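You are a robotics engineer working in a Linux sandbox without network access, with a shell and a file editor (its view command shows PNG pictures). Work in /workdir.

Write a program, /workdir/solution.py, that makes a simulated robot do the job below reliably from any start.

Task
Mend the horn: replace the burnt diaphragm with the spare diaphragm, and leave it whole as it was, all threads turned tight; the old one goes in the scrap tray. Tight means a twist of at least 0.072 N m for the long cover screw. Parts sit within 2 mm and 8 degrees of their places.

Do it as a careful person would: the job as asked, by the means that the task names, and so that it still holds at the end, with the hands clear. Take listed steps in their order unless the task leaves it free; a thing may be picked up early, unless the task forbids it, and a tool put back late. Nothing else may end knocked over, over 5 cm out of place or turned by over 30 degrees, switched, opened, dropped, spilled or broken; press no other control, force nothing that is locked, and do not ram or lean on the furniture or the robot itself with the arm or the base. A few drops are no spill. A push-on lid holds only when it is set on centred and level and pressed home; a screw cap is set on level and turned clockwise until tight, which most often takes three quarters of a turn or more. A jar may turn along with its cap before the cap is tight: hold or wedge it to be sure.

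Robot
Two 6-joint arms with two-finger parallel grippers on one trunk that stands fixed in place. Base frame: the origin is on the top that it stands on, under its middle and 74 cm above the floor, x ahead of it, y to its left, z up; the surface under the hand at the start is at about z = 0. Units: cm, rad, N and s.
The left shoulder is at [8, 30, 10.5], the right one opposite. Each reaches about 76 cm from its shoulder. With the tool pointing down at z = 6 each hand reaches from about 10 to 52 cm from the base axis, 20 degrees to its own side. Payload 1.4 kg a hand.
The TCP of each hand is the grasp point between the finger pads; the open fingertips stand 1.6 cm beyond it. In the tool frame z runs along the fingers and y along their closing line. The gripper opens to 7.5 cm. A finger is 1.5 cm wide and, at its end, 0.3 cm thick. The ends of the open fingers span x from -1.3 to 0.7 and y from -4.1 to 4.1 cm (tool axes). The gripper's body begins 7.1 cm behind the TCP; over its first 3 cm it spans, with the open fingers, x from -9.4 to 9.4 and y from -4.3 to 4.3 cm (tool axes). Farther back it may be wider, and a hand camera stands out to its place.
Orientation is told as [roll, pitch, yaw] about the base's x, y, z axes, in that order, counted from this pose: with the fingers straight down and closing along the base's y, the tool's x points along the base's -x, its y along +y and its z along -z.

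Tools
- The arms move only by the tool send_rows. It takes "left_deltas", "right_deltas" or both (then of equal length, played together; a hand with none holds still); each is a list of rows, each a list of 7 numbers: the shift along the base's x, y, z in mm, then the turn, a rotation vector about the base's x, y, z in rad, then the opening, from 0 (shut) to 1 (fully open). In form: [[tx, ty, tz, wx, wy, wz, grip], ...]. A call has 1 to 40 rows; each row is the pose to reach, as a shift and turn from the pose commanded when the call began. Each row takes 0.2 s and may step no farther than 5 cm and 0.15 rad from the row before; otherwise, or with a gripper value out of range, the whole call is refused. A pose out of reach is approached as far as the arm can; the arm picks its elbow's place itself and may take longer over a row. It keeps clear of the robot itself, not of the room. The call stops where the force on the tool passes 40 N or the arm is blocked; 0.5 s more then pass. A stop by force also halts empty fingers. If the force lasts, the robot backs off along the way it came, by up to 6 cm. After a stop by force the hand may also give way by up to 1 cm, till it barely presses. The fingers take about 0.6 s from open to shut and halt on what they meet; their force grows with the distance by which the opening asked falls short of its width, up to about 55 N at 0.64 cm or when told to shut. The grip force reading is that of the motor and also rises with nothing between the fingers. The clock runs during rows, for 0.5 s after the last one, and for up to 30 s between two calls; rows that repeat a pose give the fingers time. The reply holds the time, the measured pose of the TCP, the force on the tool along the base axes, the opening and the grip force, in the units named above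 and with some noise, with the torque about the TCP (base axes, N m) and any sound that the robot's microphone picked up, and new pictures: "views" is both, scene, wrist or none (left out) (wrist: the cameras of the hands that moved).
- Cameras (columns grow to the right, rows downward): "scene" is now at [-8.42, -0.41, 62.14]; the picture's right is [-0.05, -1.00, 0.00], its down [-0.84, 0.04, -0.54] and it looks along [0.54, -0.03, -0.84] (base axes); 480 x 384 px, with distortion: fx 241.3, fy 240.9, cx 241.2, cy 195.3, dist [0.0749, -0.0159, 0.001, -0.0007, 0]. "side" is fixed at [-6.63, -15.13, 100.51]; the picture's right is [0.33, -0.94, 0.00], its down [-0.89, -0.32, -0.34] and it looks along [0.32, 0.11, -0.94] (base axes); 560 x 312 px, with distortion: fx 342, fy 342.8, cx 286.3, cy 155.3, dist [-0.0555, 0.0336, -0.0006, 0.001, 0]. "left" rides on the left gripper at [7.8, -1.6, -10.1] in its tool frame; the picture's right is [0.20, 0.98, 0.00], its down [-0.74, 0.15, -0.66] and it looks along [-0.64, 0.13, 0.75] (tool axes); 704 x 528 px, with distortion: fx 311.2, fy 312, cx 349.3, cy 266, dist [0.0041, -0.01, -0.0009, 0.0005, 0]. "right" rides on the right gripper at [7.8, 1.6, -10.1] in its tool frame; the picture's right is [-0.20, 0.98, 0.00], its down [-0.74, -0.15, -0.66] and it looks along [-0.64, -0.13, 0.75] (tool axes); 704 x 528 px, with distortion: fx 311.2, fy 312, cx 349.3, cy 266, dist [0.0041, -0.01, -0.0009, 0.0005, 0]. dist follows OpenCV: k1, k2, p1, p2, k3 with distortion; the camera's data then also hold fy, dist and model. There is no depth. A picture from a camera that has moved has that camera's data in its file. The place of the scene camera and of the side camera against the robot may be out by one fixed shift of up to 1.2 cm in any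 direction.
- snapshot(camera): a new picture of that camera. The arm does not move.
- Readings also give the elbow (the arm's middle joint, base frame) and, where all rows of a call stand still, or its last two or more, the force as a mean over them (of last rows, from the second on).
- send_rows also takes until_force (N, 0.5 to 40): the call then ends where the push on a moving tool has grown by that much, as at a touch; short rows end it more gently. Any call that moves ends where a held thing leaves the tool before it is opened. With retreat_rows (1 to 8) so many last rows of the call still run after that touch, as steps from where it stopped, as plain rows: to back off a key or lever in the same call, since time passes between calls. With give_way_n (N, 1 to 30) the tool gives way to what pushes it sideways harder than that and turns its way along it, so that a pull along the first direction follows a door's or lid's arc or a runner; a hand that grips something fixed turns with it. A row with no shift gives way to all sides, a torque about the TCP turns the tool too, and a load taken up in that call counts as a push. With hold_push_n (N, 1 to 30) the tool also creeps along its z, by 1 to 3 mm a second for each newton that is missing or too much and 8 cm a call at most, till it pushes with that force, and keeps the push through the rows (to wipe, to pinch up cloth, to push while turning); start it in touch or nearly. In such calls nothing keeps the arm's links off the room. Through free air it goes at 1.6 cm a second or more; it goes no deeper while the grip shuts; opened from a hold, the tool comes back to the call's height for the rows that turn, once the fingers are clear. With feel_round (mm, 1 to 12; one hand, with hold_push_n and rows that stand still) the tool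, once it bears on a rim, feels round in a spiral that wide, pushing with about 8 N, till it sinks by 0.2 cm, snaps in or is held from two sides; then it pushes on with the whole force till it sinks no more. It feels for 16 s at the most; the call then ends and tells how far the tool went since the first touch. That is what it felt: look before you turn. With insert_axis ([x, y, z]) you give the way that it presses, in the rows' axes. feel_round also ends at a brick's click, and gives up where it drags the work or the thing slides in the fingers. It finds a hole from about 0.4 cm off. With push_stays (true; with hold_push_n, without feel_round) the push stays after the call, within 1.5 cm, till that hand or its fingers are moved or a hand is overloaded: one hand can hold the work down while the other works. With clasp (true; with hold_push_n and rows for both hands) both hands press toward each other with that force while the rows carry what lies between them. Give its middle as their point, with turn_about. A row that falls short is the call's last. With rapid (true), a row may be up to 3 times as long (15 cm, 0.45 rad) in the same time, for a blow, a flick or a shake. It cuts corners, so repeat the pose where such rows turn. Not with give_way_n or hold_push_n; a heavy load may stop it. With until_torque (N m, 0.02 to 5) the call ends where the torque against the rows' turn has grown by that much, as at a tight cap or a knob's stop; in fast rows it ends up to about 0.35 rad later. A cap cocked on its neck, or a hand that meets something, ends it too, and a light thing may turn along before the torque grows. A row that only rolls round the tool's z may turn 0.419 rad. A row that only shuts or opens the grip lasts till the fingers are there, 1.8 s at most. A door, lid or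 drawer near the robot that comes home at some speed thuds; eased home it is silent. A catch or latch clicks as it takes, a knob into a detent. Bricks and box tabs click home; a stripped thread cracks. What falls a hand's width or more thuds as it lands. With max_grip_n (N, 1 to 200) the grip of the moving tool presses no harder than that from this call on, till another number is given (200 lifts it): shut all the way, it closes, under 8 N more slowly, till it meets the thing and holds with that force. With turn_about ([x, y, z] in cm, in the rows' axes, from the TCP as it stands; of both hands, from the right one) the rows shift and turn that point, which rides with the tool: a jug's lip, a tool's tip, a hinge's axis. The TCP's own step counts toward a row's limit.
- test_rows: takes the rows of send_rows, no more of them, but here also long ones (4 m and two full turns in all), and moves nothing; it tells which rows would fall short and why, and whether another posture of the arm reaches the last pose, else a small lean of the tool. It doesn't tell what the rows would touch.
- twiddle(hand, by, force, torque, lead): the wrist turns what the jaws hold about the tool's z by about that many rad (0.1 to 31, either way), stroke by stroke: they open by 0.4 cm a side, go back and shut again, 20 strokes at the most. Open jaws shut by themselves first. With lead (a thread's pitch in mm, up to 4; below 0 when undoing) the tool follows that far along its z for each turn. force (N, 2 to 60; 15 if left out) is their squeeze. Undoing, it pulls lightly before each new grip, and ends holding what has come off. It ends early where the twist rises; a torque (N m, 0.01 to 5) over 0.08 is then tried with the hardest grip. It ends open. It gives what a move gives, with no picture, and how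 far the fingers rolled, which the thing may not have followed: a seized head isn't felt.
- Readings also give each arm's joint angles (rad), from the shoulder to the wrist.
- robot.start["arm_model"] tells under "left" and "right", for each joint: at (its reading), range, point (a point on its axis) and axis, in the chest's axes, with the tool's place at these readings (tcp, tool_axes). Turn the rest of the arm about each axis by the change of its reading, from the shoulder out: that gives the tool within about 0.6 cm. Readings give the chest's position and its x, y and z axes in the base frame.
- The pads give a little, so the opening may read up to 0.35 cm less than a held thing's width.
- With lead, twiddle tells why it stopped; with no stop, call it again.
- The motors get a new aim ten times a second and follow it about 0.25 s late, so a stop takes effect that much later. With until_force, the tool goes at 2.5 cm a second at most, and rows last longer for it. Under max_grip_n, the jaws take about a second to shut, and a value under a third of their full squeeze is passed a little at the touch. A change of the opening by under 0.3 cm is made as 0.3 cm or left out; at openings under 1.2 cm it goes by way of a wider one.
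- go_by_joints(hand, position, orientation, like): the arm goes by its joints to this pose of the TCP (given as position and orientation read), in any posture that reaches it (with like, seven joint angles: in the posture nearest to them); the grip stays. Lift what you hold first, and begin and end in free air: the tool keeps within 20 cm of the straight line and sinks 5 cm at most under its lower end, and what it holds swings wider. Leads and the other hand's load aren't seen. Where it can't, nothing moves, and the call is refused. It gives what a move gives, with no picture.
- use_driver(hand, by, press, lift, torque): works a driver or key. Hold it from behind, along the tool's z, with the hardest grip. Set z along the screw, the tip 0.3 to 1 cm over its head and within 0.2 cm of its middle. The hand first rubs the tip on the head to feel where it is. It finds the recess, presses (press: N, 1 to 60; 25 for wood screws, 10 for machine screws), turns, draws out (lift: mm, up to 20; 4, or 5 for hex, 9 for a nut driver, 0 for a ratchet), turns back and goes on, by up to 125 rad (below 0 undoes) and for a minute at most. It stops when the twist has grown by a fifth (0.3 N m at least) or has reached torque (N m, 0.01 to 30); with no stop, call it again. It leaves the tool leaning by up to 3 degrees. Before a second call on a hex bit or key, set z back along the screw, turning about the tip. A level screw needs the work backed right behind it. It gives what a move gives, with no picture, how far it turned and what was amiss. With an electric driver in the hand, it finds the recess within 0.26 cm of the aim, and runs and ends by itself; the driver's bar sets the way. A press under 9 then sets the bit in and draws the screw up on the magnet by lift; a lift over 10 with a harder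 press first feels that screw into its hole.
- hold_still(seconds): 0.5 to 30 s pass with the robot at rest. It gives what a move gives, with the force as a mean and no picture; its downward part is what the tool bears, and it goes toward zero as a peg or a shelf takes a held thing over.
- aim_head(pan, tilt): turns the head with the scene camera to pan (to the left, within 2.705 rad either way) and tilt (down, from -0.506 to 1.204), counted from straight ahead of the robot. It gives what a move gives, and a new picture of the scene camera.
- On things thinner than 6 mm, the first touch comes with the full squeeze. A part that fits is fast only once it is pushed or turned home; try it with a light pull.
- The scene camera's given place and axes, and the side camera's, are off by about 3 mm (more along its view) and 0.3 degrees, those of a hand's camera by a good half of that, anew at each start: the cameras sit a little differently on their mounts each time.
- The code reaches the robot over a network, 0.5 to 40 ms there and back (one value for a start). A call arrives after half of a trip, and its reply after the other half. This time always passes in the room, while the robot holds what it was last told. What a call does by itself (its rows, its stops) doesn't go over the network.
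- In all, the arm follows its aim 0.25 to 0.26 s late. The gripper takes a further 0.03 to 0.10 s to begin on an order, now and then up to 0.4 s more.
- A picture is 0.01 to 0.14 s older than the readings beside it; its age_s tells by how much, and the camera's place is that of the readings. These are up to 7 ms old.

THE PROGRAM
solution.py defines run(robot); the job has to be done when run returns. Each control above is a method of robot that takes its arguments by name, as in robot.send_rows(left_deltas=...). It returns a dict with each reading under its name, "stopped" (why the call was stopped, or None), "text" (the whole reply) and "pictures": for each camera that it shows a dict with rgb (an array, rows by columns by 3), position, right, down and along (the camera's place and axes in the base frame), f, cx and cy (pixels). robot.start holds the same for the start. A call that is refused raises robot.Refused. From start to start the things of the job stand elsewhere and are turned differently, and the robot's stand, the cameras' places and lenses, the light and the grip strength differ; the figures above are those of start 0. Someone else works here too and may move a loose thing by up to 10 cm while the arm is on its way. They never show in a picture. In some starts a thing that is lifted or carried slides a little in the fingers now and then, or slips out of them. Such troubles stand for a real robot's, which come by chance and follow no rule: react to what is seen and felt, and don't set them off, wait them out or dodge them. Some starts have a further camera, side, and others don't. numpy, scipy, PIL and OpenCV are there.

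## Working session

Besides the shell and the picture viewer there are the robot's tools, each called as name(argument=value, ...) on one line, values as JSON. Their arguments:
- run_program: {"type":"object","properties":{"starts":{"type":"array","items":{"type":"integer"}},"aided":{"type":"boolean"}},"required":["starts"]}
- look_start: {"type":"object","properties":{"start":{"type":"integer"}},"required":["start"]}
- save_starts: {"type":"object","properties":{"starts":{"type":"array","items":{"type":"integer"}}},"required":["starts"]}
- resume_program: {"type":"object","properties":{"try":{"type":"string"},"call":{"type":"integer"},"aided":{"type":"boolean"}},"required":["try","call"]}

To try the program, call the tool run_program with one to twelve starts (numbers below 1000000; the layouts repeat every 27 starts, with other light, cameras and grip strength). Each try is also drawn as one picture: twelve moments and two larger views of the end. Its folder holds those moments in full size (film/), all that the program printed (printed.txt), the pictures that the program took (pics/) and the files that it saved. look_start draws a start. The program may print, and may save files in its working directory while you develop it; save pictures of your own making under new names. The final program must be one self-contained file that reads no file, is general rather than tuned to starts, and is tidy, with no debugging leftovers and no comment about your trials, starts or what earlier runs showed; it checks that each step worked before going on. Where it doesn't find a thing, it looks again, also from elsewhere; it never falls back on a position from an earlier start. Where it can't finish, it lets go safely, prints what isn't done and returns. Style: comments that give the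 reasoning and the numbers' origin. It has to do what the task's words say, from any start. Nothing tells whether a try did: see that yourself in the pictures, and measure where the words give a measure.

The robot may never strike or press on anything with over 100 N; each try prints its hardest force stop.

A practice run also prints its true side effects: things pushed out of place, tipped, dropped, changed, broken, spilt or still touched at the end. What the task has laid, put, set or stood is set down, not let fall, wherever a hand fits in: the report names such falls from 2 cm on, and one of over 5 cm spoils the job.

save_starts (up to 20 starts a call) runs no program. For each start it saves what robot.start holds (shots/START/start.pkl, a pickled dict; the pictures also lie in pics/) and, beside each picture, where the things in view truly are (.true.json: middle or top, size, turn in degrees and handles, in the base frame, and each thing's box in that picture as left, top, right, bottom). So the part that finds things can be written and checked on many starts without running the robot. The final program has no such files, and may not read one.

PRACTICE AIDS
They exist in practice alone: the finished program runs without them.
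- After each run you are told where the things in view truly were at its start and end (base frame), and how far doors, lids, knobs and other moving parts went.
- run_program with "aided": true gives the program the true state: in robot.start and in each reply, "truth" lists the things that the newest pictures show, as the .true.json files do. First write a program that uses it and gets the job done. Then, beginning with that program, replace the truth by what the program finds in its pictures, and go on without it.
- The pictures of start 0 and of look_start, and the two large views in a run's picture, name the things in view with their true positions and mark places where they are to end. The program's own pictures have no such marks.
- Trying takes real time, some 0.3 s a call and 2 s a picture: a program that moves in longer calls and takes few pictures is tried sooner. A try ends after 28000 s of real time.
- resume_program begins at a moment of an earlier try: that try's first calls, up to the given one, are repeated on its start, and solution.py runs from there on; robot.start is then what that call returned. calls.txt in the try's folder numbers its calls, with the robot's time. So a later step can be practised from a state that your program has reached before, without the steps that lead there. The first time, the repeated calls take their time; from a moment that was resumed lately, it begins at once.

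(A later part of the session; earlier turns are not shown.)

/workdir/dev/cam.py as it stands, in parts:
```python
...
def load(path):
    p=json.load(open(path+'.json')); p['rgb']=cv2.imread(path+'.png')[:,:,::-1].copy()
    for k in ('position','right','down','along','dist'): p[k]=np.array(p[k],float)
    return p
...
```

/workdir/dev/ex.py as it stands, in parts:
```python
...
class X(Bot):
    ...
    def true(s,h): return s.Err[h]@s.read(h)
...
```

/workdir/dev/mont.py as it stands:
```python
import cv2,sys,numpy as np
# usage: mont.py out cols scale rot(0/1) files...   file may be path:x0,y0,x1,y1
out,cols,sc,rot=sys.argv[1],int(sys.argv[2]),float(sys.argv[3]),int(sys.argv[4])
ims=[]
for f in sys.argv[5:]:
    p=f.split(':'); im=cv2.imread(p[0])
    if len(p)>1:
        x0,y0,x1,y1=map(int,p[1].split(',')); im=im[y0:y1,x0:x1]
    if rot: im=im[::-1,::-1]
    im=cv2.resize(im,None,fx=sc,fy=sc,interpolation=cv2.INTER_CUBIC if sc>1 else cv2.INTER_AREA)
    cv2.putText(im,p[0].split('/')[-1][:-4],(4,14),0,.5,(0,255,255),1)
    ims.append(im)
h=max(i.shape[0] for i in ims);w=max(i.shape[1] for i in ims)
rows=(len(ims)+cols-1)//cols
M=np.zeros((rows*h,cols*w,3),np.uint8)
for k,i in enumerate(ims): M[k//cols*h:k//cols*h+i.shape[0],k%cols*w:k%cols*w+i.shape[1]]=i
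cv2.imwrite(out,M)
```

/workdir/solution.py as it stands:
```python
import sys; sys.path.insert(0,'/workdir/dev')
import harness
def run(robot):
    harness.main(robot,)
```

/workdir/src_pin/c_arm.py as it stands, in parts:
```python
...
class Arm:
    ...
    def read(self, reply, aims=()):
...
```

```bash
cd /workdir; sed -n 335,410p runs/075_start201/calls.txt | cut -c1-110 | grep -n "snapshot\|views" | head -40; head -3 runs/075_start201/calls.txt; cat src/c_arm.py | sed -n 150,454p
```

```text
1 1.6 s send_rows
2 6.3 s send_rows
3 7.4 s send_rows
        self.read(robot.start)
        self.opening, self.aim = min(1., self.width / 7.5), self.q + self.slack
        view = View(robot.start['pictures'][side])
        self.mount = fit_mount(view, inv(self.chain(self.q)[0]) @ view.pose, self.mirror, self.width)

    def read(self, reply, aims=()):
        # The joints read in steps of 0.1 degree; the pose, read to 0.1 mm and 1 mrad, refines them.
        q = np.array(reply[self.side + '_joint angles'])[self.joints]
        roll, pitch, yaw = reply[self.side + '_orientation']
        turn = rot(yaw * UP) @ rot([0, pitch, 0]) @ rot([roll, 0, 0]) @ np.diag([-1., 1., -1.])
        T, J = self.chain(q)
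        weight = np.r_[[.006] * 3, [.0004] * 3] ** -2
        miss = gap(T, frame(turn, reply[self.side + '_position']))
        q = q + np.linalg.solve(J.T * weight @ J + np.eye(6) / .0006 ** 2, J.T * weight @ miss)
        # The aims on the way here tell on which side of the backlash the arm was left.
        swing, before = self.q[0], self.slack[0]
        for aim in aims:
            swing = np.clip(swing, *(aim[0] - self.trim[0] + self.PLAY[0] * np.array([-1, 1])))
        self.slack[0] = np.clip(q[0] - swing, -self.BACKLASH, self.BACKLASH)
        q = q - self.slack
        # What the error model leaves out grows with the way travelled.
        self.loosen(.004 * np.sqrt(abs(q - self.q)) + .15 * abs(self.slack[0] - before) * np.eye(6)[0])
        self.q, self.width, self.reply = q, reply[self.side + '_gripper_width'], reply

    def correct(self, change):
        self.errors += change

    def loosen(self, spread):
        """Allow for a change of that spread in the joints' offsets."""
        offsets = self.place.start + np.arange(6)
        self.belief.cov[offsets, offsets] += np.square(spread)

    def links(self, q):
        """The tool's pose at joint angles q, and a point and the axis of each joint."""
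        T, points, axes = np.eye(4), [], []
        for point, axis, turn in zip(self.points, self.axes, q - self.zero):
            points.append(apply(T, point))
            axes.append(T[:3, :3] @ axis)
            R = rot(axis * turn)
            T = T @ frame(R, point - R @ point)
        return T @ self.home, np.array(points), np.array(axes)

    def chain(self, q):
        """The tool's pose at joint angles q, and its nudge for each joint's turn."""
        T, points, axes = self.links(q)
        return T, np.vstack([(np.cross(axes, T[:3, 3] - points) @ T[:3, :3]).T, (axes @ T[:3, :3]).T])

    def torques(self, q):
        if not self.forces:
            return np.zeros(6)
        T, J = self.chain(q)
        local = [(point, T[:3, :3].T @ force) for point, force in self.forces.values()]
        return J.T @ sum(np.r_[force, np.cross(point, force)] for point, force in local)

    def terms(self, q):
        return np.array([np.ones(6), q - self.zero, self.torques(q), self.slack])

    def angles(self, q):
        return q + (self.errors.reshape(4, 6) * self.terms(q)).sum(0)

    def truly(self, q):
        return self.chain(self.angles(q))

    @property
    def pose(self):
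        return self.truly(self.q)[0]

    def slopes(self):
        G = np.zeros((6, len(self.belief.cov)))
        J = self.truly(self.q)[1]
        G[:, self.place] = np.hstack([J * term for term in self.terms(self.q)])
        return G

    def solve(self, goal, q=None):
        """The readings at which the hand truly is at goal, or None if it is out of reach."""
        q = self.q if q is None else q
        weight = np.r_[1, 1, 1, 20, 20, 20]
        for _ in range(12):
            T, J = self.truly(q)
            miss, J = gap(T, goal) * weight, J * weight[:, None]
            if np.linalg.norm(miss) < .003:
                return q
            step = np.linalg.solve(J.T @ J + .05 * np.eye(6), J.T @ miss)
            # 0.05 rad short of the limits leaves room for the aim to lead the joint.
            q = np.clip(q + step / max(1, abs(step).max() / .5), self.limits[:, 0] + .05, self.limits[:, 1] - .05)
        return None

    def bearing(self, point):
        """The heading from the arm's foot to a point."""
        return np.arctan2(point[1] - self.points[0, 1], point[0] - self.points[0, 0])

    def range_of(self, pose):
        """The level distance from the arm's foot to a pose."""
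        return np.linalg.norm(pose[:2, 3] - self.points[0, :2])

    def folded(self, bearing):
        """Readings with the hand 18 cm out and 28 cm up, leaning by 45 degrees: above all on the table."""
        return np.array([bearing * self.mirror, -.68, 1.75, 1.29, np.pi / 2, 0])

    def reach(self, goal):
        """Like solve, but whatever the arm's present posture.

        The first guess is in closed form, from the arm model's build: the shoulder lies 2 cm ahead of
        the foot, three links of 26.4, 25.2 and 7.4 cm swing in one plane, and they end in the wrist.
        """
        wrist = apply(goal, WRIST)
        bearing = self.bearing(wrist)
        R = rot(-bearing * UP) @ goal[:3, :3] * [-1, 1, -1]
        pitch, roll, spin = np.arctan2(R[0, 2], R[2, 2]), np.arcsin(R[1, 2].clip(-1, 1)), np.arctan2(R[1, 0], R[1, 1])
        out = np.linalg.norm((wrist - self.points[0])[:2]) - 2 + 7.4 * np.sin(pitch)
        up = wrist[2] - self.points[1, 2] + 7.4 * np.cos(pitch)
        cosine = (out ** 2 + up ** 2 - 26.4 ** 2 - 25.2 ** 2) / (2 * 26.4 * 25.2)
        bend = np.arccos(np.clip(cosine, -1, .99))
        shoulder = np.arctan2(out, up) - np.arctan2(25.2 * np.sin(bend), 26.4 + 25.2 * np.cos(bend))
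        q = np.array([bearing * self.mirror, shoulder, bend + .24, np.pi + pitch - shoulder - bend - .24,
                      np.pi / 2 + roll * self.mirror, -spin * self.mirror])
        if cosine > 1.05 or (q < self.limits[:, 0] - .05).any() or (q > self.limits[:, 1] + .05).any():
            return None
        return self.solve(goal, q)

    def spheres(self, q, hand, upper_arm=False):
        """The spheres of hand, and spheres along the arm, in the base's axes."""
        T, joints, _ = self.links(self.angles(q))
        arm = [np.linspace(joints[k], joints[k + 1], 7) for k in ((1, 2) if upper_arm else (2,))]
        return np.vstack([np.c_[apply(T, hand[:, :3]), hand[:, 3]], np.c_[np.vstack(arm), [5.] * 7 * len(arm)]])

    def hand(self, load=True):
        spheres = hand_spheres(self.mirror, self.width, True)
        if self.held and load:
            corners = apply(self.held.local, self.held.corners)
            spheres = np.vstack([spheres, np.c_[corners, np.zeros(len(corners))]])
        return spheres

    def strain(self, q):
        return self.torques(q) / self.STIFFNESS

    def rows(self, start, stop, pace):
        """The number of even steps from start to stop in each of which the hand shifts and turns by less than pace."""
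        speeds = np.array([self.chain(at)[1] @ (stop - start) for at in np.linspace(start, stop, 3)])
        return int((np.linalg.norm(speeds.reshape(3, 2, 3), axis=2) / pace).max()) + 1

    def deltas(self, aims):
        """Joint aims as the robot's rows."""
        base = self.chain(self.aim)[0]
        rows = [[*10 * (T[:3, 3] - base[:3, 3]), *rotvec(T[:3, :3] @ base[:3, :3].T), self.opening]
                for T, _ in map(self.chain, aims)]
        return {self.side + '_deltas': np.array(rows).tolist()}

    def permits(self, goal):
        """Whether the robot's guard against meeting itself lets the hand come down to goal."""
        aims = [self.reach(shift(z=rise) @ goal) for rise in (5, 0)]
        return all(aim is not None for aim in aims) and 'short' not in self.robot.test_rows(**self.deltas(aims))['text']

    def send(self, aims, **options):
        """Play rows through these joint aims. False if the robot cut the move short."""
        # A row may step 5 cm and 0.15 rad at most, so longer steps are split.
        aims = [aim for a, b in zip([self.aim, *aims], aims)
                for aim in np.linspace(a, b, self.rows(a, b, (4.5, .135)) + 1)[1:]]
        for first in range(0, len(aims), 40):
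            some = aims[first:first + 40]
            reply = self.robot.send_rows(**self.deltas(some), **options)
            self.read(reply, [] if reply['stopped'] else some)
            self.aim = some[-1]
            for arm in (self, self.other) if reply['stopped'] else ():
                # After a stop the robot aims both arms at where they stand.
                arm.aim = arm.q + arm.slack
            self.other.read(reply)
            if self.held and self.width < self.held_width - .8:
                raise Dropped(f'the {self.held.name} slipped out of the {self.side} hand')
            if self.reply['stopped']:
                return False
            if 'out of reach' in self.reply['text'] and abs(self.lead()).max() > .03:
                self.aim = self.rest()
                return False
        return True

    def lead(self):
        return self.aim - self.q - self.trim - self.strain(self.q)

    def rest(self):
        """The aim that pulls on no joint, so that none slips."""
        return self.aim - self.lead() + self.slack

    def follow(self, route):
        """Lead the joints through route, each aim ahead by the play in the joint's direction."""
        aims, lead, last, run = [], np.clip(self.lead(), -self.PLAY, self.PLAY), self.q, np.zeros(6)
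        for q in route:
            step = np.where(abs(q - last) > self.COUNT / 2, q - last, 0)
            run = np.where(step * run < 0, 0, run) + step
            lead, last = np.where(step, np.sign(step) * self.PLAY, lead), last + step
            aims.append(last + lead + self.trim + self.strain(q))
        if not self.send(aims):
            return False
        # A joint that has run freely should trail its aim by just the play; what is left over is an offset.
        excess = np.clip(self.lead() - np.sign(run) * self.PLAY, -self.PLAY, self.PLAY)
        self.trim += .3 * excess * (abs(run) > 10 * self.COUNT)
        return True

    def glide(self, stops, pace=2.5):
        """Move through these readings, the hand pace cm a row at most."""
        route, q = [], self.q
        for stop in stops:
            rows = self.rows(q, stop, (pace, .04 * pace))
            # The first row is split as it also takes up the play, the last so that the joints catch up.
            steps = [.4, *range(1, rows), *(rows - np.array([.4, .15, .04, 0]))]
            route += [q + (stop - q) * step / rows for step in steps]
            q = stop
        return self.follow(route)

    def go(self, goal, pace=1.5):
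        """A short move to a pose."""
        stop = self.solve(goal)
        if stop is None:
            raise GiveUp(f'the {self.side} hand can not reach {goal[:3, 3].round(1)}')
        return self.glide([stop], pace)

    def settle(self, goal, within, turn, point=PINCH, tries=10):
        """Correct till a point (tool axes) is within those bounds (base axes) of its place at goal.

        Each joint that is moved lands a reading step or two off, and more if it has to turn back,
        so of all sets of joints the one is moved that promises the smallest miss.
        """
        scale, drag = 1 / np.r_[within, [turn] * 3], 0
        for attempt in range(tries + 1):
            T, J = self.truly(self.q)
            weights = np.kron(np.eye(2), T[:3, :3]) * scale[:, None]
            J = weights @ carried(T, T @ shift(*point)) @ J
            miss = weights @ gap(T @ shift(*point), goal @ shift(*point))
            if abs(miss).max() < 1 or attempt == tries:
                return abs(miss).max() < 1
            lead, options = self.lead() - drag, []
            for chosen in list(itertools.product((0, 1), repeat=6))[1:]:
                A = J * chosen
                step = np.linalg.solve(A.T @ A + np.eye(6) / .03 ** 2, A.T @ miss)
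                slack = abs(np.sign(step) * self.PLAY - lead)
                scatter = (A ** 2).sum(0) @ (.5 * self.COUNT + .06 * slack) ** 2
                options.append((np.sum((miss - A @ step) ** 2) + scatter, chosen, step))
            _, chosen, step = min(options)
            eased, before = np.clip(lead, -.6 * self.PLAY, .6 * self.PLAY), self.q
            self.send([self.aim - lead + np.where(chosen, .85 * step + np.sign(step) * self.PLAY, eased)] * 2)
            # A joint that stuck, or trails by more than the play, is led by that much more next time.
            lead, moved = self.lead() - drag, self.q - before
            way = np.sign(moved) * (abs(moved) > 1.5 * self.COUNT) * chosen
            excess = np.where(way, .5 * (lead - way * self.PLAY), lead - np.clip(lead, -self.PLAY, self.PLAY))
            drag += np.clip(excess, -self.PLAY, self.PLAY)

    def lever(self, q, point):
        """How far a point (tool axes) rises for each rad of the shoulder."""
        T, J = self.truly(q)
        return T[2, :3] @ (carried(T, T @ shift(*point)) @ J)[:3, 1]

    def above(self, goal, rise, point=PINCH):
        """The pose from which a dip of that much ends at goal."""
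        q = self.reach(goal)
        if q is None or abs(self.lever(q, point)) < self.SHORT:
            return shift(z=rise) @ goal
        return self.truly(q + SHOULDER * rise / self.lever(q, point))[0]

    def dip(self, rise, point=PINCH):
        """Raise or lower a point (tool axes) by the shoulder alone; gives how far it fell short.

        The shoulder is about level with the work, so this is a nearly plumb move, and as the other
        joints stay at rest it has none of their sideways scatter. It pushes with some 5 N at most.
        It takes the last 5 mm in two further steps so as not to overshoot.
        """
        lever, start = self.lever(self.q, point), self.q
        if abs(lever) < self.SHORT:
            plumb = shift(z=rise) @ self.pose
            self.go(plumb, pace=.8)
            return (plumb - self.pose)[2, 3] * np.sign(rise)
        goal, way = self.q[1] + rise / lever, np.sign(rise / lever)
        aim = self.rest() + SHOULDER * way * self.PLAY[1]
        for share in (max(.5, 1 - .5 / max(abs(rise), .01)), .7, 1):
            turn = share * (goal - self.q[1])
            if turn * way < self.COUNT / 2:
                break
            rows = np.linspace(0, turn, int(abs(turn * lever) / .4) + 2)[1:]
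            if not self.send([aim + SHOULDER * row for row in [*rows, rows[-1]]]) or way * self.lead()[1] > .035:
                break
            # Another joint that has crept meanwhile is drawn back.
            aim = np.where(SHOULDER, self.aim, self.rest() + 2 * (start - self.q))
        return (goal - self.q[1]) * way * abs(lever)

    def grip(self, width, **options):
        self.opening = float(np.clip(width / 7.5, 0, 1))
        # Under a force limit the fingers may still be on their way when a call ends.
        for _ in range(5):
            before = self.width
            self.send([self.rest()] * 3, **options)
            if min(abs(self.width - width), abs(self.width - before)) < .15:
                break

    def let_go(self, width, gently=False):
        """Open the hand; if gently, the squeeze is eased off first, so that a light part isn't flicked away."""
        self.held, self.forces = None, {}
        if gently:
            self.grip(self.width + .1)
        self.grip(width)

    def view(self):
        self.send([self.aim], views='wrist')
        view = View(self.reply['pictures'][self.side])
        hide_gripper(view, self.mount, self.mirror, self.width)
        view.pose = self.pose @ self.mount
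        return view
```

```bash
cd /workdir/runs/075_start201; cat pics/398_left.json | head -c 600; echo; python ../../dev/mont.py ../../v/a.png 4 0.6 1 pics/379_left.png pics/382_left.png pics/387_left.png pics/389_left.png pics/391_left.png pics/398_left.png pics/400_left.png pics/402_left.png pics/404_left.png pics/410_left.png pics/415_left.png pics/423_left.png
```

```text
{"position": [22.59, 22.79, 10.02], "right": [0.0938, 0.9837, -0.1536], "down": [0.1686, 0.1363, 0.9762], "along": [0.9812, -0.1174, -0.1531], "f": 311.2, "cx": 349.3, "cy": 266.0, "fy": 312.0, "dist": [0.0041, -0.01, -0.0009, 0.0005, 0], "model": "radial", "age_s": 0.025}
```

View /workdir/v/a.png

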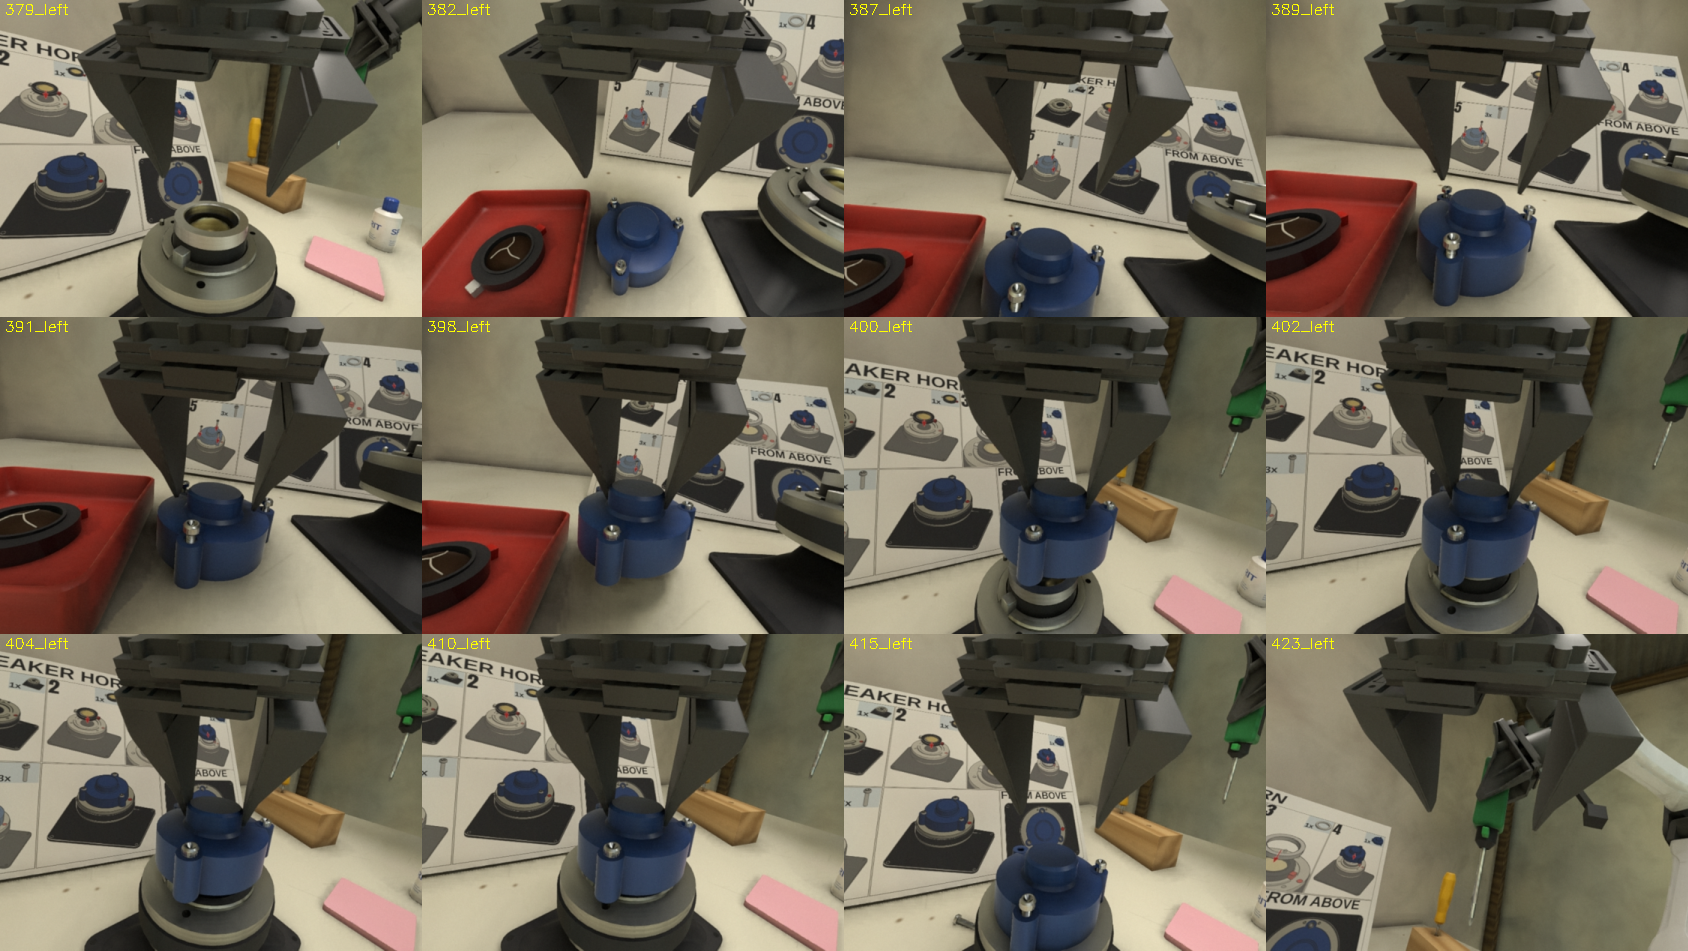

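```bash
cd /workdir/runs/075_start201; python ../../dev/mont.py ../../v/a.png 4 2.2 1 pics/389_left.png:320,80,500,260 pics/391_left.png:320,120,500,300 pics/398_left.png:320,120,500,300 pics/400_left.png:320,120,500,300 pics/402_left.png:320,120,500,300 pics/404_left.png:320,120,500,300 pics/410_left.png:320,120,500,300 pics/415_left.png:350,30,530,210
```

```text
(no output)
```

View /workdir/v/a.png

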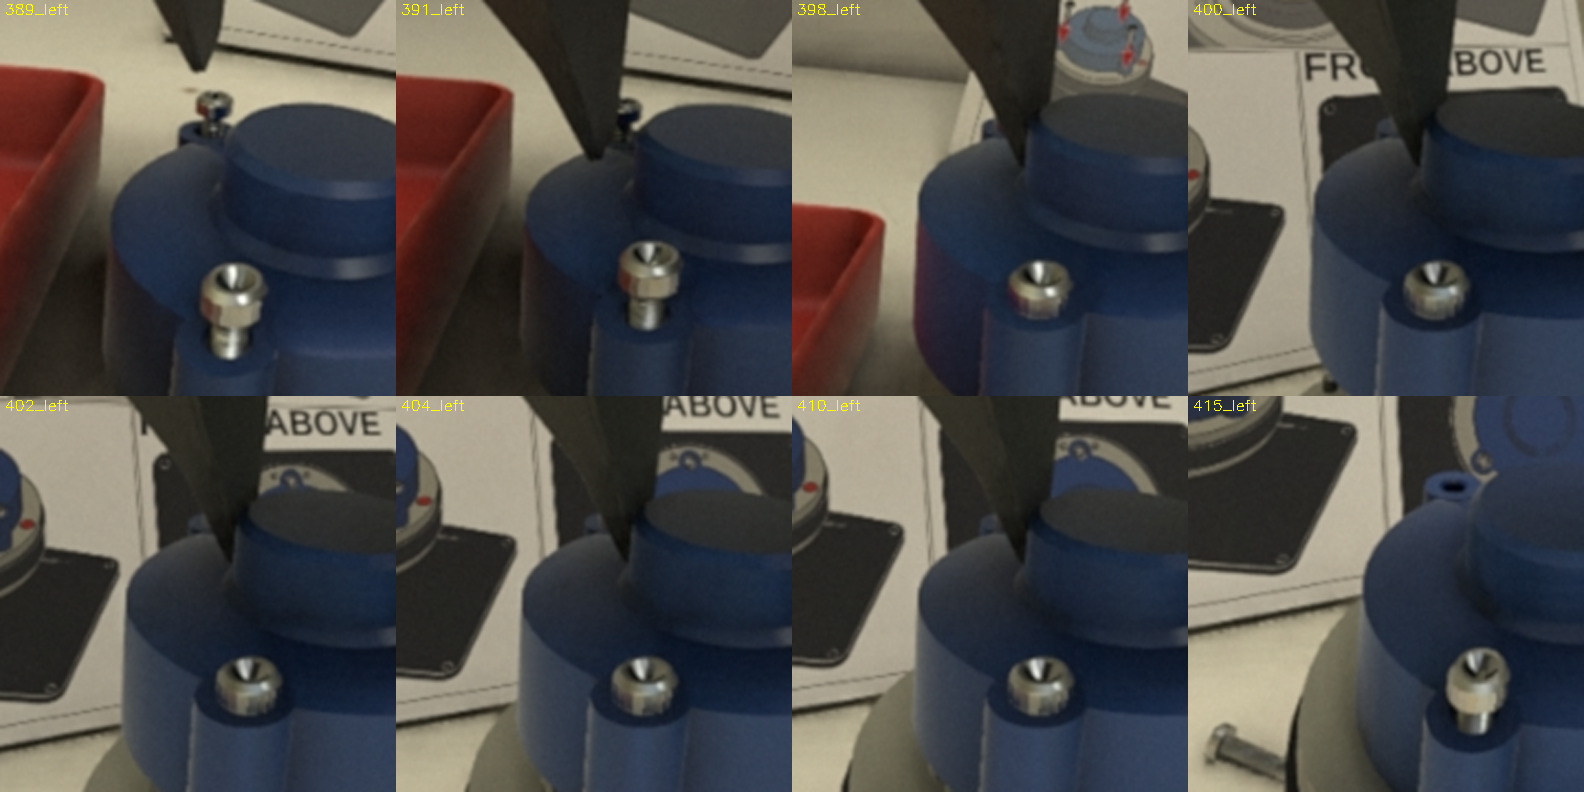

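```bash
cd /workdir/runs/075_start201; python ../../dev/mont.py ../../v/a.png 4 1.3 1 pics/208_left.png:220,0,520,260 pics/210_left.png:220,0,520,260 pics/212_left.png:220,40,520,300 pics/219_left.png:220,40,520,300 pics/223_left.png:220,40,520,300 pics/225_left.png:220,40,520,300 pics/236_left.png:220,0,520,260 pics/382_left.png:220,0,520,260
```

```text
(no output)
```

View /workdir/v/a.png

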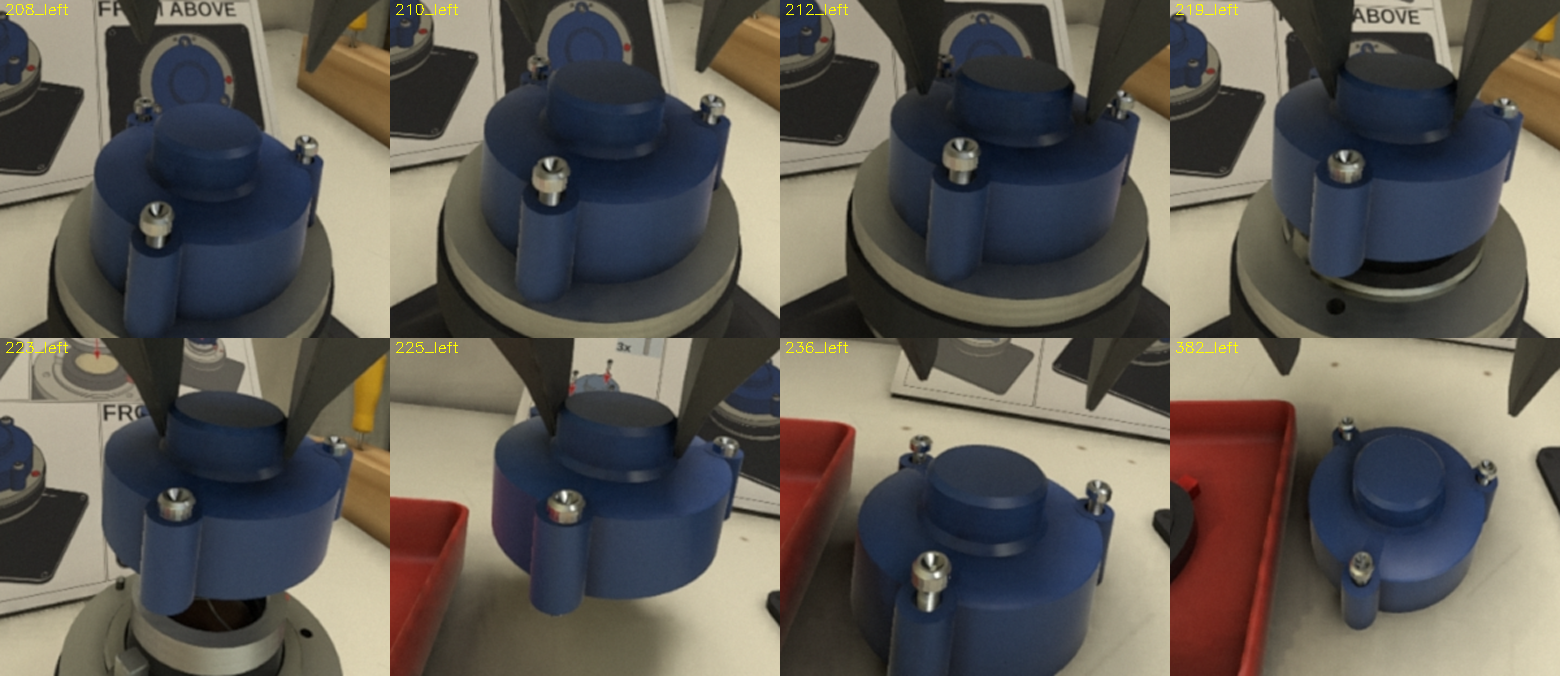

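```bash
cd /workdir; cat dev/mk.sh; cat dev/harness.py 2>/dev/null | head -220; ls dev; cat dev/exp_pin.py | head -60
```

```text
# usage: mk.sh [args of main]
cat > /workdir/solution.py <<EE
import sys; sys.path.insert(0,'/workdir/dev')
import harness
def run(robot):
    harness.main(robot,$1)
EE
from lib import *
import functools,traceback
TN={'horn':('speaker horn',0),'cover':('blue driver cover',0),'ring':('ring',0),'burnt diaphragm':('burnt diaphragm',0),'spare diaphragm':('spare diaphragm',0),
    'driver':('electric cross screwdriver shaft',0),'tool block':('tool block',0),'scrap tray':('scrap tray',0),'pad':('pink',0),'screw block':('screw block',0),'bottle':('spirit',0)}
class Rec:
    def __init__(s,r,n=0): s.r=r; s.start=r.start; s.Refused=r.Refused; s.last=dict(r.start); s.n=n; s.pic={}
    def __getattr__(s,k):
        if k.startswith('__') or k=='r': raise AttributeError(k)
        f=getattr(s.r,k)
        def g(**kw):
            o=f(**kw); s.last={**s.last,**o}; s.n+=1
            for c,p in (o.get('pictures') or {}).items(): s.pic=dict(n=s.n,k=s.pic.get('k',-1)+1,cam=c,meta={k:v for k,v in p.items() if k!='rgb'})
            if o.get('stopped'): print('   !! STOPPED',s.n,k,o['stopped'])
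            for l in o['text'].split('\n'):
                if k!='test_rows' and l.strip() and not l.startswith(('left_','right_','left joints','right joints','chest','head','t:','picture')): print('   ##',s.n,l[:250])
            return o
        return g
def true_of(L,name):
    for t in L.get('truth') or []:
        if TN[name][0] in t['name'] and not(name=='ring' and 'ring' not in t['name'].split()): return t
def err(job,t):
    x=true_of(job.robot.last,t.name)
    if not x or not t.found: return ''
    P=t.pose
    if t.name=='driver': return 'ERR %s mm tilt %s'%(((P[:3,3]-x['pivot'])*10).round(1),((P[:2,2]-x['axis'][:2])*57).round(1))
    mid={'horn':(0,0,4.15),'cover':(.44,0,2),'ring':(0,0,.45),'tool block':(0,0,3.5),'scrap tray':(0,0,1.5),'pad':(0,0,.4),'screw block':(0,0,1.3),'bottle':(0,0,4.1)}.get(t.name,(0,0,.8))
    return 'ERR %s mm yaw %.0f tilt %s'%(((apply(P,mid)-x['centre'])*10).round(1),np.degrees(wrap(yaw_of(P)-np.radians(x['yaw']+(0 if t.name=='tool block' else 90)))),x.get('tilt'))
_Fit=Fit; LAST=[]
import lib
class SpyFit(_Fit):
    def __init__(s,view,solids,guess,doubt,others=(),start=None):
        _Fit.__init__(s,view,solids,guess,doubt,others,start); s.args=(guess,doubt); LAST.append(s)
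lib.Fit=SpyFit
DEPTH=[0]
def short(x):
    if isinstance(x,Arm): return x.side
    if isinstance(x,Thing): return x.name
    if isinstance(x,np.ndarray): return str((x[:3,3] if x.shape==(4,4) else x).round(2))
    if isinstance(x,(float,np.floating)): return '%.2f'%x
    if isinstance(x,Grip): return '%s h%.2f t%.2f'%(x.arm.side,heading_of(x.pose),np.arctan2(x.pose[:2,2]@[np.cos(heading_of(x.pose)),np.sin(heading_of(x.pose))],-x.pose[2,2]))
    if isinstance(x,list) and len(x)>4: return '[%d]'%len(x)
    if isinstance(x,(list,tuple)): return '('+','.join(short(y) for y in x)+')'
    if isinstance(x,View): return 'view'
    return str(x)[:40]
def traced(cls,name,result=False):
    f=getattr(cls,name)
    @functools.wraps(f)
    def g(s,*a,**k):
        tag=(s.side+'.' if isinstance(s,Arm) else '')+name+'('+', '.join(short(x) for x in a)+')'
        if not result: print(' '*DEPTH[0]+'>',tag,'#%d t%.0f'%(s.robot.n,s.robot.last['t']),flush=True)
        DEPTH[0]+=1; n0=s.robot.n
        try: r=f(s,*a,**k)
        finally: DEPTH[0]-=1
        if result:
            x=''
            if isinstance(s,Arm): x='at %s w %.2f F %s calls %d'%(s.pose[:3,3],s.width,s.reply[s.side+'_ft_force'],s.robot.n-n0)
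            if name=='on_screw': x=s.tip_from(a[0])
            if name=='sits': x=(gap(s.seat_of(a[0]),a[0].pose)*[10,10,10,57,57,57]).round(1)
            if name=='cover_comes_free': x=(gap(s.seat_of(s.cover),s.cover.pose)*[10,10,10,57,57,57]).round(1)
            if name=='search' and r: x='%s yaw %.0f %s'%(a[1].pose[:3,3],np.degrees(yaw_of(a[1].pose)),err(s,a[1]))
            print(' '*DEPTH[0]+'=',tag,short(r),x)
        elif r is not None and name not in('overview',): print(' '*DEPTH[0]+'<',name,short(r))
        return r
    setattr(cls,name,g)
for n in ('overview','hunt','inspect','pick','set_down','seat','recover','park_part','scrap','install','aim_driver','sink_tip','run_driver','line_up','drive','stand_back'):
    if n!='stand_back': traced(Job,n)
for n in ('search','waiting_place','drives_in','on_screw','cover_comes_free','sits','in_horn'): traced(Job,n,True)
for n in ('settle','dip','grip'): traced(Arm,n,True)
_fit=Job.fit
def fit(job,view,arm,thing,*a,**k):
    cam=inv(arm.pose@arm.mount); poses={t.name:cam@t.pose for t in job.known()}
    if k.get('again'): print(' '*DEPTH[0]+'TURN again')
    LAST.clear(); r=_fit(job,view,arm,thing,*a,**k)
    if not LAST: return r
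    F=LAST[0]; guess,doubt=F.args; wide=0; n=job.robot.pic['n']
    for j,W in enumerate(LAST[1:]):
        if W.sound() and W.count>1.2*F.count+3: F=W; wide=2 if W.prior[5,5]-doubt[5,5]>.009 else 1
    print(' '*DEPTH[0]+('.' if r else 'X')+' wM'[wide],n,arm.side[0],thing.name,'%.2f/%d'%(F.share,F.count),'step',(gap(guess,F.pose)*[10,10,10,57,57,57]).round(1),'sd',(np.sqrt(np.diag(doubt))*[10,10,10,57,57,57]).round(1),err(job,thing))
    os.makedirs('fits',exist_ok=True); tag='fits/%03d_%s%s'%(n,thing.name.split()[0],'b' if a else '')
    cv2.imwrite(tag+'.jpg',draw(view,F,sc=2,pad=40))
    pickle.dump(dict(pic=job.robot.pic,hidden=np.packbits(view.hidden),guess=guess,doubt=doubt,poses=poses,name=thing.name,ok=r,cam=inv(cam),fit=F.pose,truth=job.robot.last.get('truth'),width=arm.width,mount=arm.mount),open(tag+'.pkl','wb'))
    LAST.clear(); return r
Job.fit=fit
_st=Job.see_turn
def see_turn(job,arm,thing,*a):
    P=thing.pose; r=_st(job,arm,thing,*a); g=gap(P,thing.pose)
    if abs(g[5])>.05: print('[turn] %s %s'%(thing.name,(g*[10,10,10,57,57,57]).round(0)),err(job,thing))
    return r
Job.see_turn=see_turn
_press=Job.press
def press(job,*F):
    _press(job,*F); L=job.robot.last
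    print(' '*DEPTH[0]+'p',F,'tip',min((job.tip_from(k) for k in range(3)),key=lambda v:abs(v[:2]).sum()),'F',L['right_ft_force'],L['right_ft_torque'])
Job.press=press
_send=Arm.send
def send(a,aims,**o):
    q0,a0,s0=a.q.copy(),a.aim.copy(),a.slack[0]
    try: return _send(a,aims,**o)
    finally:
        with open('sends.jsonl','a') as f: f.write(json.dumps(dict(n=a.robot.n,side=a.side,q0=q0.tolist(),a0=a0.tolist(),aims=np.array(aims).tolist(),q=a.q.tolist(),slack=a.slack[0],err=a.errors.tolist(),trim=a.trim.tolist(),strain=a.strain(a.q).tolist(),t=a.reply['t'],F=a.reply[a.side+'_ft_force'],w=a.width))+'\n')
Arm.send=send
def save(job,name):
    r=job.robot; job.robot=None; keep=[a.reply for a in job.arms]
    for a in job.arms: a.robot=None; a.reply={k:v for k,v in a.reply.items() if k!='pictures'}
    pickle.dump((job,r.n),open(name,'wb')); job.robot=r
    for a,k in zip(job.arms,keep): a.robot=r; a.reply=k
def load(robot,path):
    job,n=pickle.load(open(path,'rb')); job.robot=Rec(robot,n)
    for a in job.arms: a.robot=job.robot
    for k,v in (('knocked',False),('swung',np.eye(4)),('failed',[]),('blocked',[]),('left_end',job.horn.pose[1,3]+61.5)):
        if not hasattr(job,k): setattr(job,k,v)
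    for t in job.things.values():
        t.solids=MODELS[t.name]
        if not hasattr(t,'last_seen'): t.last_seen=t.pose if t.found else None
    job.left.other,job.right.other=job.right,job.left
    return job
def main(robot,*a,**k):
    out=sys.stdout
    with open('log.txt','w',buffering=1) as f, contextlib.redirect_stdout(f): job=main_(robot,*a,**k)
    L=open('log.txt').read().split('\n'); c=collections.Counter(l.strip()[:2] for l in L)
    for l in L:
        if l.startswith(('FAILED','=== DONE','[')) or 'STOPPED' in l or 'slipped' in l: print(l[:200])
    print('X',c['X '],'M',c['.M'],'pick False',sum('< pick False' in l for l in L),'seat False',sum('< seat False' in l for l in L),'sink',sum('> sink_tip' in l for l in L),'run_driver',sum('> run_driver' in l for l in L),'hunt',sum('> hunt' in l for l in L))
def main_(robot,state=None,first=0,last=99):
    job=load(robot,state) if state else Job(Rec(robot)); t0=time.time()
    steps=job.steps()
    for k,(name,step) in enumerate(steps):
        if k<first: continue
        save(job,'s%d.pkl'%k); print('=== STEP',k,name,'call',job.robot.n,'t',job.robot.last['t'],'real %.0f'%(time.time()-t0),flush=True)
        if k==1: print('[end] %.1f'%(job.left_end-job.horn.pose[1,3]-62))
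        if k>last: return job
        try: step()
        except Exception as e:
            print('FAILED',name,repr(e)); print(''.join(traceback.format_tb(e.__traceback__)[-6:]) if not isinstance(e,GiveUp) else [f.name for f in traceback.extract_tb(e.__traceback__) if f.name!='g']); return job
    print('=== DONE call',job.robot.n,'t',job.robot.last['t'],'real %.0f'%(time.time()-t0))
    return job
def load_fit(path):
    d=pickle.load(open(path,'rb')); run=os.path.dirname(os.path.dirname(path)); p=d['pic']
    k=p['k'] if 'k' in p else sorted({int(os.path.basename(x)[:3]) for x in glob.glob(run+'/fits/*.pkl')}).index(p['n'])
    f=sorted((x for x in glob.glob(run+'/pics/*.png') if not os.path.basename(x).startswith('000')),key=lambda x:int(os.path.basename(x).split('_')[0]))[k]
    v=View({**p['meta'],'rgb':cv2.imread(f)[:,:,::-1]}); v.hidden=np.unpackbits(d['hidden']).reshape(v.hidden.shape)>0; v.pose=d['cam']; d['others']=[(MODELS[n],T) for n,T in d['poses'].items() if n!=d['name']]
    return v,d
__pycache__
base.py
build.py
c3.sh
cal0.pkl
cam.py
dry.py
dry2.py
dryall.sh
e1.py
e2.py
e3.py
e4.py
ed.py
ex.py
exj.py
exp_c2.py
exp_c3.py
exp_cov.py
exp_drop.py
exp_giveup.py
exp_look.py
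exp_pin.py
exp_ring.py
exp_swing.py
fing.py
finger0.pkl
fit.py
harness.py
kin.py
lastp.py
lb.sh
lg.sh
lib.py
lugs.py
mk.sh
mont.py
o1.txt
o2.txt
raw.py
rg.py
rg2.py
rg3.py
rg4.py
rg_ref.pkl
sd.py
seatstat.py
sh.py
shaft.py
steps.py
t1.py
t10.py
t11.py
t12.py
t13.py
t14.py
t15.py
t16.py
t17.py
t18.py
t19.py
t2.py
t20.py
t21.py
t22.py
t23.py
t24.py
t25.py
t3.py
t30.py
t31.py
t32.py
t33.py
t34.py
t35.py
t36.py
t37.py
t4.py
t40.py
t41.py
t5.py
t50.py
t51.py
t52.py
t53.py
t6.py
t60.py
t61.py
t62.py
t7.py
t70.py
t8.py
t80.py
t81.py
t9.py
t90.py
t91.py
tight.py
ts.py
tt.py
import harness
from harness import *
def run(robot,state,again=True):
    with open('log.txt','w',buffering=1) as f, contextlib.redirect_stdout(f):
        job=load(robot,state)
        def tr(tag):
            x=true_of(job.robot.hold_still(seconds=.5) and job.robot.snapshot(camera='scene'),'horn')
            print('[horn]',tag,x and (x['centre'],x['yaw']),'LF',job.robot.last['left_ft_force'])
        pin=Job.pin_horn
        def pin2(s,k): tr('before pin'); pin(s,k); tr('pinned'); print('[tip]',apply(inv(s.horn.pose)@s.left.pose,FINGERTIP).round(2),'h %.2f'%heading_of(s.left.pose))
        Job.pin_horn=pin2
        rd=Job.run_driver
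        def rd2(s,k,t):
            r=rd(s,k,t); tr('driven %s'%r)
            if again:
                s.press(3,1,1); s.press(4,4); print('[again]',rd(s,k,t)); tr('again')
            return r
        Job.run_driver=rd2
        try: job.drive_all(True)
        except Exception as e: print('FAILED',repr(e),traceback.format_exc())
        tr('end')
    for l in open('log.txt'):
        if l.startswith(('FAILED','[')) or 'STOPPED' in l: print(l.rstrip()[:200])
```

```bash
cd /workdir; ls shots | head -3; python - <<'E'
import json,glob
f=glob.glob('/workdir/shots/*/pics/*scene.true.json')+glob.glob('/workdir/shots/*/*scene*.true.json')
print(f[:2])
if f: print(open(f[0]).read()[:2500])
E
```

```text
0
1
10
['/workdir/shots/3/pics/000_scene.true.json', '/workdir/shots/83/pics/000_scene.true.json']
{"time_s": 0.0, "things": [{"name": "spare diaphragm", "centre": [44.2, -12.4, 0.8], "size": [7.0, 5.4, 1.6], "yaw": 105.0, "tilt": 0, "foot_top_z": [0.0, 1.6], "box": [223, 195, 238, 206]}, {"name": "blue driver cover", "centre": [33.2, -15.0, 9.8], "size": [8.6, 8.7, 4.0], "yaw": -90.0, "tilt": 0, "foot_top_z": [7.8, 11.8], "box": [233, 195, 257, 217]}, {"name": "scrap", "top": [33.8, 13.0, 0.4], "size": [12.4, 12.4], "yaw": -90.0}, {"name": "cross screwdriver", "centre": [43.8, -44.3, 10.1], "size": [3.2, 2.8, 19.0], "yaw": 4.0, "tilt": 1, "foot_top_z": [0.6, 19.6]}, {"name": "way bar (green end pushed in: it drives in; red: o", "centre": [35.4, -44.3, 10.8], "moves": "slides", "axis": [0.07, -1.0, 0.01], "now": -0.5, "shut_open": [-0.5, 0.5]}, {"name": "electric cross screwdriver", "centre": [35.5, -44.8, 15.9], "size": [4.2, 4.2, 13.4], "yaw": 4.0, "tilt": 1, "foot_top_z": [9.2, 22.6]}, {"name": "electric cross screwdriver shaft", "centre": [35.4, -44.9, 5.5], "moves": "turns",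 "axis": [0.01, 0.01, 1.0], "pivot": [35.4, -44.9, 0.6], "now": 0.1, "shut_open": [0.0, 360.0]}, {"name": "tool block", "centre": [39.7, -44.6, 3.5], "size": [19.0, 7.0, 7.0], "yaw": 4.0, "tilt": 0, "foot_top_z": [0.0, 7.0], "box": [283, 170, 303, 209]}, {"name": "speaker horn", "centre": [32.8, -15.0, 4.2], "size": [16.0, 12.0, 8.3], "yaw": -90.0, "tilt": 0, "foot_top_z": [0.0, 8.3], "box": [223, 202, 266, 237]}, {"name": "scrap tray", "centre": [33.8, 13.0, 1.5], "size": [13.0, 13.0, 3.0], "yaw": -90.0, "tilt": 0, "foot_top_z": [0.0, 3.0], "box": [152, 214, 192, 254]}, {"name": "pink packing pad", "centre": [23.3, -33.0, 0.4], "size": [8.0, 8.0, 0.8], "yaw": -90.0, "tilt": 0, "foot_top_z": [0.0, 0.8], "box": [281, 218, 304, 241]}, {"name": "leaflet", "centre": [61.4, -22.2, 13.3], "size": [42.0, 19.3, 26.5], "yaw": -88.0, "tilt": 0, "foot_top_z": [0.0, 26.5], "box": [188, 115, 285, 195]}, {"name": "spirit bottle", "centre": [18.3, -43.0, 4.1], "size": [3.4, 3.4, 8.2], "yaw": -91.0, "tilt": 0, "foot_top_z": [0.0, 8.2], "box": [329, 220, 334, 235]}, {"name": "screw block", "centre": [21.8, 1.0, 1.3], "size": [9.6, 4.0, 2.6], "yaw": -90.0, "tilt": 0, "foot_top_z": [0.0, 2.6], "box": [194, 243, 224, 264]}]}
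```

```bash
cd /workdir; cat > dev/scr.py <<'E'
import pickle,glob,sys,numpy as np
# usage: scr.py RUN from to : screws relative to the cover from truth
run=sys.argv[1]; a,b=int(sys.argv[2]),int(sys.argv[3]); seen=set()
for f in sorted(glob.glob('/workdir/runs/%s/fits/*.pkl'%run),key=lambda f:int(f.split('/')[-1].split('_')[0])):
    n=int(f.split('/')[-1].split('_')[0])
    if not a<=n<=b or n in seen: continue
    seen.add(n); T=pickle.load(open(f,'rb'))['truth'] or []
    c=[t for t in T if 'driver cover' in t['name']]
    print(n,c and (c[0]['centre'],c[0]['yaw'],c[0]['tilt']),[(t['name'][-8:],t['centre'],t.get('tilt')) for t in T if 'screw' in t['name'] and 'driver' not in t['name'] and 'block' not in t['name']])
E
python dev/scr.py 075_start201 160 210; python dev/scr.py 075_start201 335 370
```

```text
164 ([33.2, 5.0, 9.8], -90.0, 0) [('er screw', [36.9, 5.0, 9.4], 0), ('er screw', [30.8, 8.5, 9.4], 0), ('er screw', [30.8, 1.5, 9.4], 0)]
169 ([33.2, 5.0, 9.8], -90.0, 0) [('er screw', [36.9, 5.0, 9.4], 0), ('er screw', [30.8, 8.6, 9.4], 0), ('er screw', [30.8, 1.5, 9.4], 0)]
174 ([33.2, 5.0, 9.8], -90.0, 0) [('er screw', [36.9, 5.0, 9.4], 0), ('er screw', [30.8, 8.6, 9.4], 0), ('er screw', [30.8, 1.5, 9.4], 0)]
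176 ([33.2, 5.0, 9.8], -90.0, 0) [('er screw', [36.9, 5.0, 9.4], 0), ('er screw', [30.8, 8.6, 9.4], 0), ('er screw', [30.8, 1.5, 9.4], 0)]
178 ([33.2, 5.0, 9.8], -90.0, 0) [('er screw', [36.9, 5.0, 9.4], 0), ('er screw', [30.8, 8.6, 9.4], 0), ('er screw', [30.8, 1.5, 9.4], 0)]
184 ([33.4, 5.1, 11.5], -90.0, 3) [('er screw', [30.9, 8.6, 10.5], 3), ('er screw', [30.9, 1.5, 10.7], 3)]
188 ([33.2, 5.2, 14.8], -90.0, 8) [('er screw', [30.8, 8.6, 13.4], 8), ('er screw', [30.7, 1.6, 14.1], 8)]
190 ([36.0, 21.6, 6.9], -55.0, 10) [('er screw', [32.0, 23.0, 5.3], 10), ('er screw', [36.0, 17.2, 6.3], 10)]
200 ([35.1, 21.7, 2.0], -55.0, 0) [('er screw', [38.1, 23.7, 1.7], 0), ('er screw', [31.0, 23.1, 1.7], 0), ('er screw', [35.1, 17.3, 1.7], 0)]
204 ([35.1, 21.7, 2.0], -55.0, 0) []
206 ([35.1, 21.7, 2.0], -55.0, 0) []
208 ([35.1, 21.7, 2.0], -55.0, 0) []
337 ([35.1, 21.7, 2.0], -55.0, 0) [('er screw', [38.1, 23.7, 1.7], 0), ('er screw', [31.0, 23.1, 1.7], 0), ('er screw', [35.1, 17.3, 1.7], 0)]
341 ([35.1, 21.7, 2.0], -55.0, 0) [('er screw', [38.1, 23.7, 1.7], 0), ('er screw', [31.0, 23.1, 1.7], 0), ('er screw', [35.1, 17.3, 1.7], 0)]
343 ([35.1, 21.7, 2.0], -55.0, 0) [('er screw', [38.1, 23.7, 1.7], 0), ('er screw', [31.0, 23.1, 1.7], 0), ('er screw', [35.1, 17.3, 1.7], 0)]
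345 ([35.1, 21.7, 2.0], -55.0, 0) [('er screw', [38.1, 23.7, 1.7], 0), ('er screw', [31.0, 23.1, 1.7], 0), ('er screw', [35.1, 17.3, 1.7], 0)]
352 ([35.8, 21.5, 5.2], -55.0, 6) [('er screw', [31.9, 22.9, 3.9], 6), ('er screw', [35.9, 17.2, 4.5], 6)]
354 ([32.9, 4.7, 14.6], -91.0, 1) [('er screw', [30.4, 8.3, 13.8], 1), ('er screw', [30.3, 1.2, 13.8], 1)]
356 ([33.2, 5.2, 12.5], -90.0, 0) [('er screw', [30.7, 8.7, 11.7], 0), ('er screw', [30.7, 1.7, 11.7], 0)]
358 ([33.2, 5.2, 11.5], -90.0, 0) [('er screw', [30.7, 8.7, 10.7], 0), ('er screw', [30.7, 1.7, 10.7], 0)]
363 ([33.2, 5.0, 10.8], -90.0, 0) [('er screw', [30.7, 8.5, 10.0], 0), ('er screw', [30.6, 1.5, 10.0], 0)]
368 ([33.3, 5.0, 9.8], -89.0, 0) [('er screw', [41.4, 7.9, 0.3], 85), ('er screw', [30.7, 8.5, 9.4], 0), ('er screw', [30.8, 1.4, 9.4], 0)]
```

```bash
cd /workdir; ls runs/072_start201; cat runs/072_start201/printed.txt | tail -5; cat runs/075_start201/printed.txt | tail; sed -n 360,372p runs/075_start201/calls.txt; python - <<'E'
import json
for l in open('/workdir/runs/075_start201/sends.jsonl'):
    d=json.loads(l)
    if 358<=d['n']<=369: print(d['n'],d['t'],d['F'],d['w'],len(d['aims']))
E
```

```text
calls.txt
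film
film.png
pics
printed.txt
solution.py
Stopped: the horn is nowhere to be seen. Not done: tighten the cover screws; put the driver back; set the horn straight; take the hands away
[end] 0.8
   !! STOPPED 33 send_rows stopped in row 16 (left hand): the held thing left the tool; the commanded pose is now the measured one
the spare diaphragm slipped out of the left hand; looking for it
[turn] driver [ 0. -0. -0. -1.  0.  4.] ERR [-13.9  -4.3  -0.1] mm tilt [-0.4  0. ]
FAILED tighten the cover screws GiveUp('screw 1 is missing or could not be turned')
['main_', '<lambda>', 'drive_all', 'drive']
X 0 M 0 pick False 0 seat False 0 sink 13 run_driver 4 hunt 0
360 609.8 s send_rows
361 610.7 s send_rows
362 611.6 s send_rows
363 612.4 s send_rows
364 614.1 s send_rows
365 616.2 s send_rows
366 617.2 s send_rows
367 618.1 s send_rows
368 618.8 s send_rows
369 620.6 s send_rows
370 625.6 s send_rows
371 629.1 s send_rows
372 629.9 s send_rows
358 607.4 [-0.3, 0.9, 0.3] 3.89 1
359 608.9 [1.0, -0.8, -0.2] 3.89 2
360 609.8 [-0.9, 0.4, -1.1] 3.89 2
361 610.7 [1.9, -1.7, 0.7] 3.89 2
362 611.6 [-0.4, 1.5, -0.7] 3.89 2
363 612.4 [0.3, 1.7, -1.7] 3.89 1
364 614.1 [1.2, -0.8, 0.6] 5.4 3
365 616.2 [2.4, -1.4, 0.7] 5.4 8
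366 617.2 [1.0, -1.8, 0.5] 5.4 2
367 618.1 [1.5, -0.8, 0.4] 5.4 2
368 618.8 [1.3, -1.4, 0.8] 5.4 1
369 620.6 [-0.2, 0.6, 0.9] 7.49 3
```

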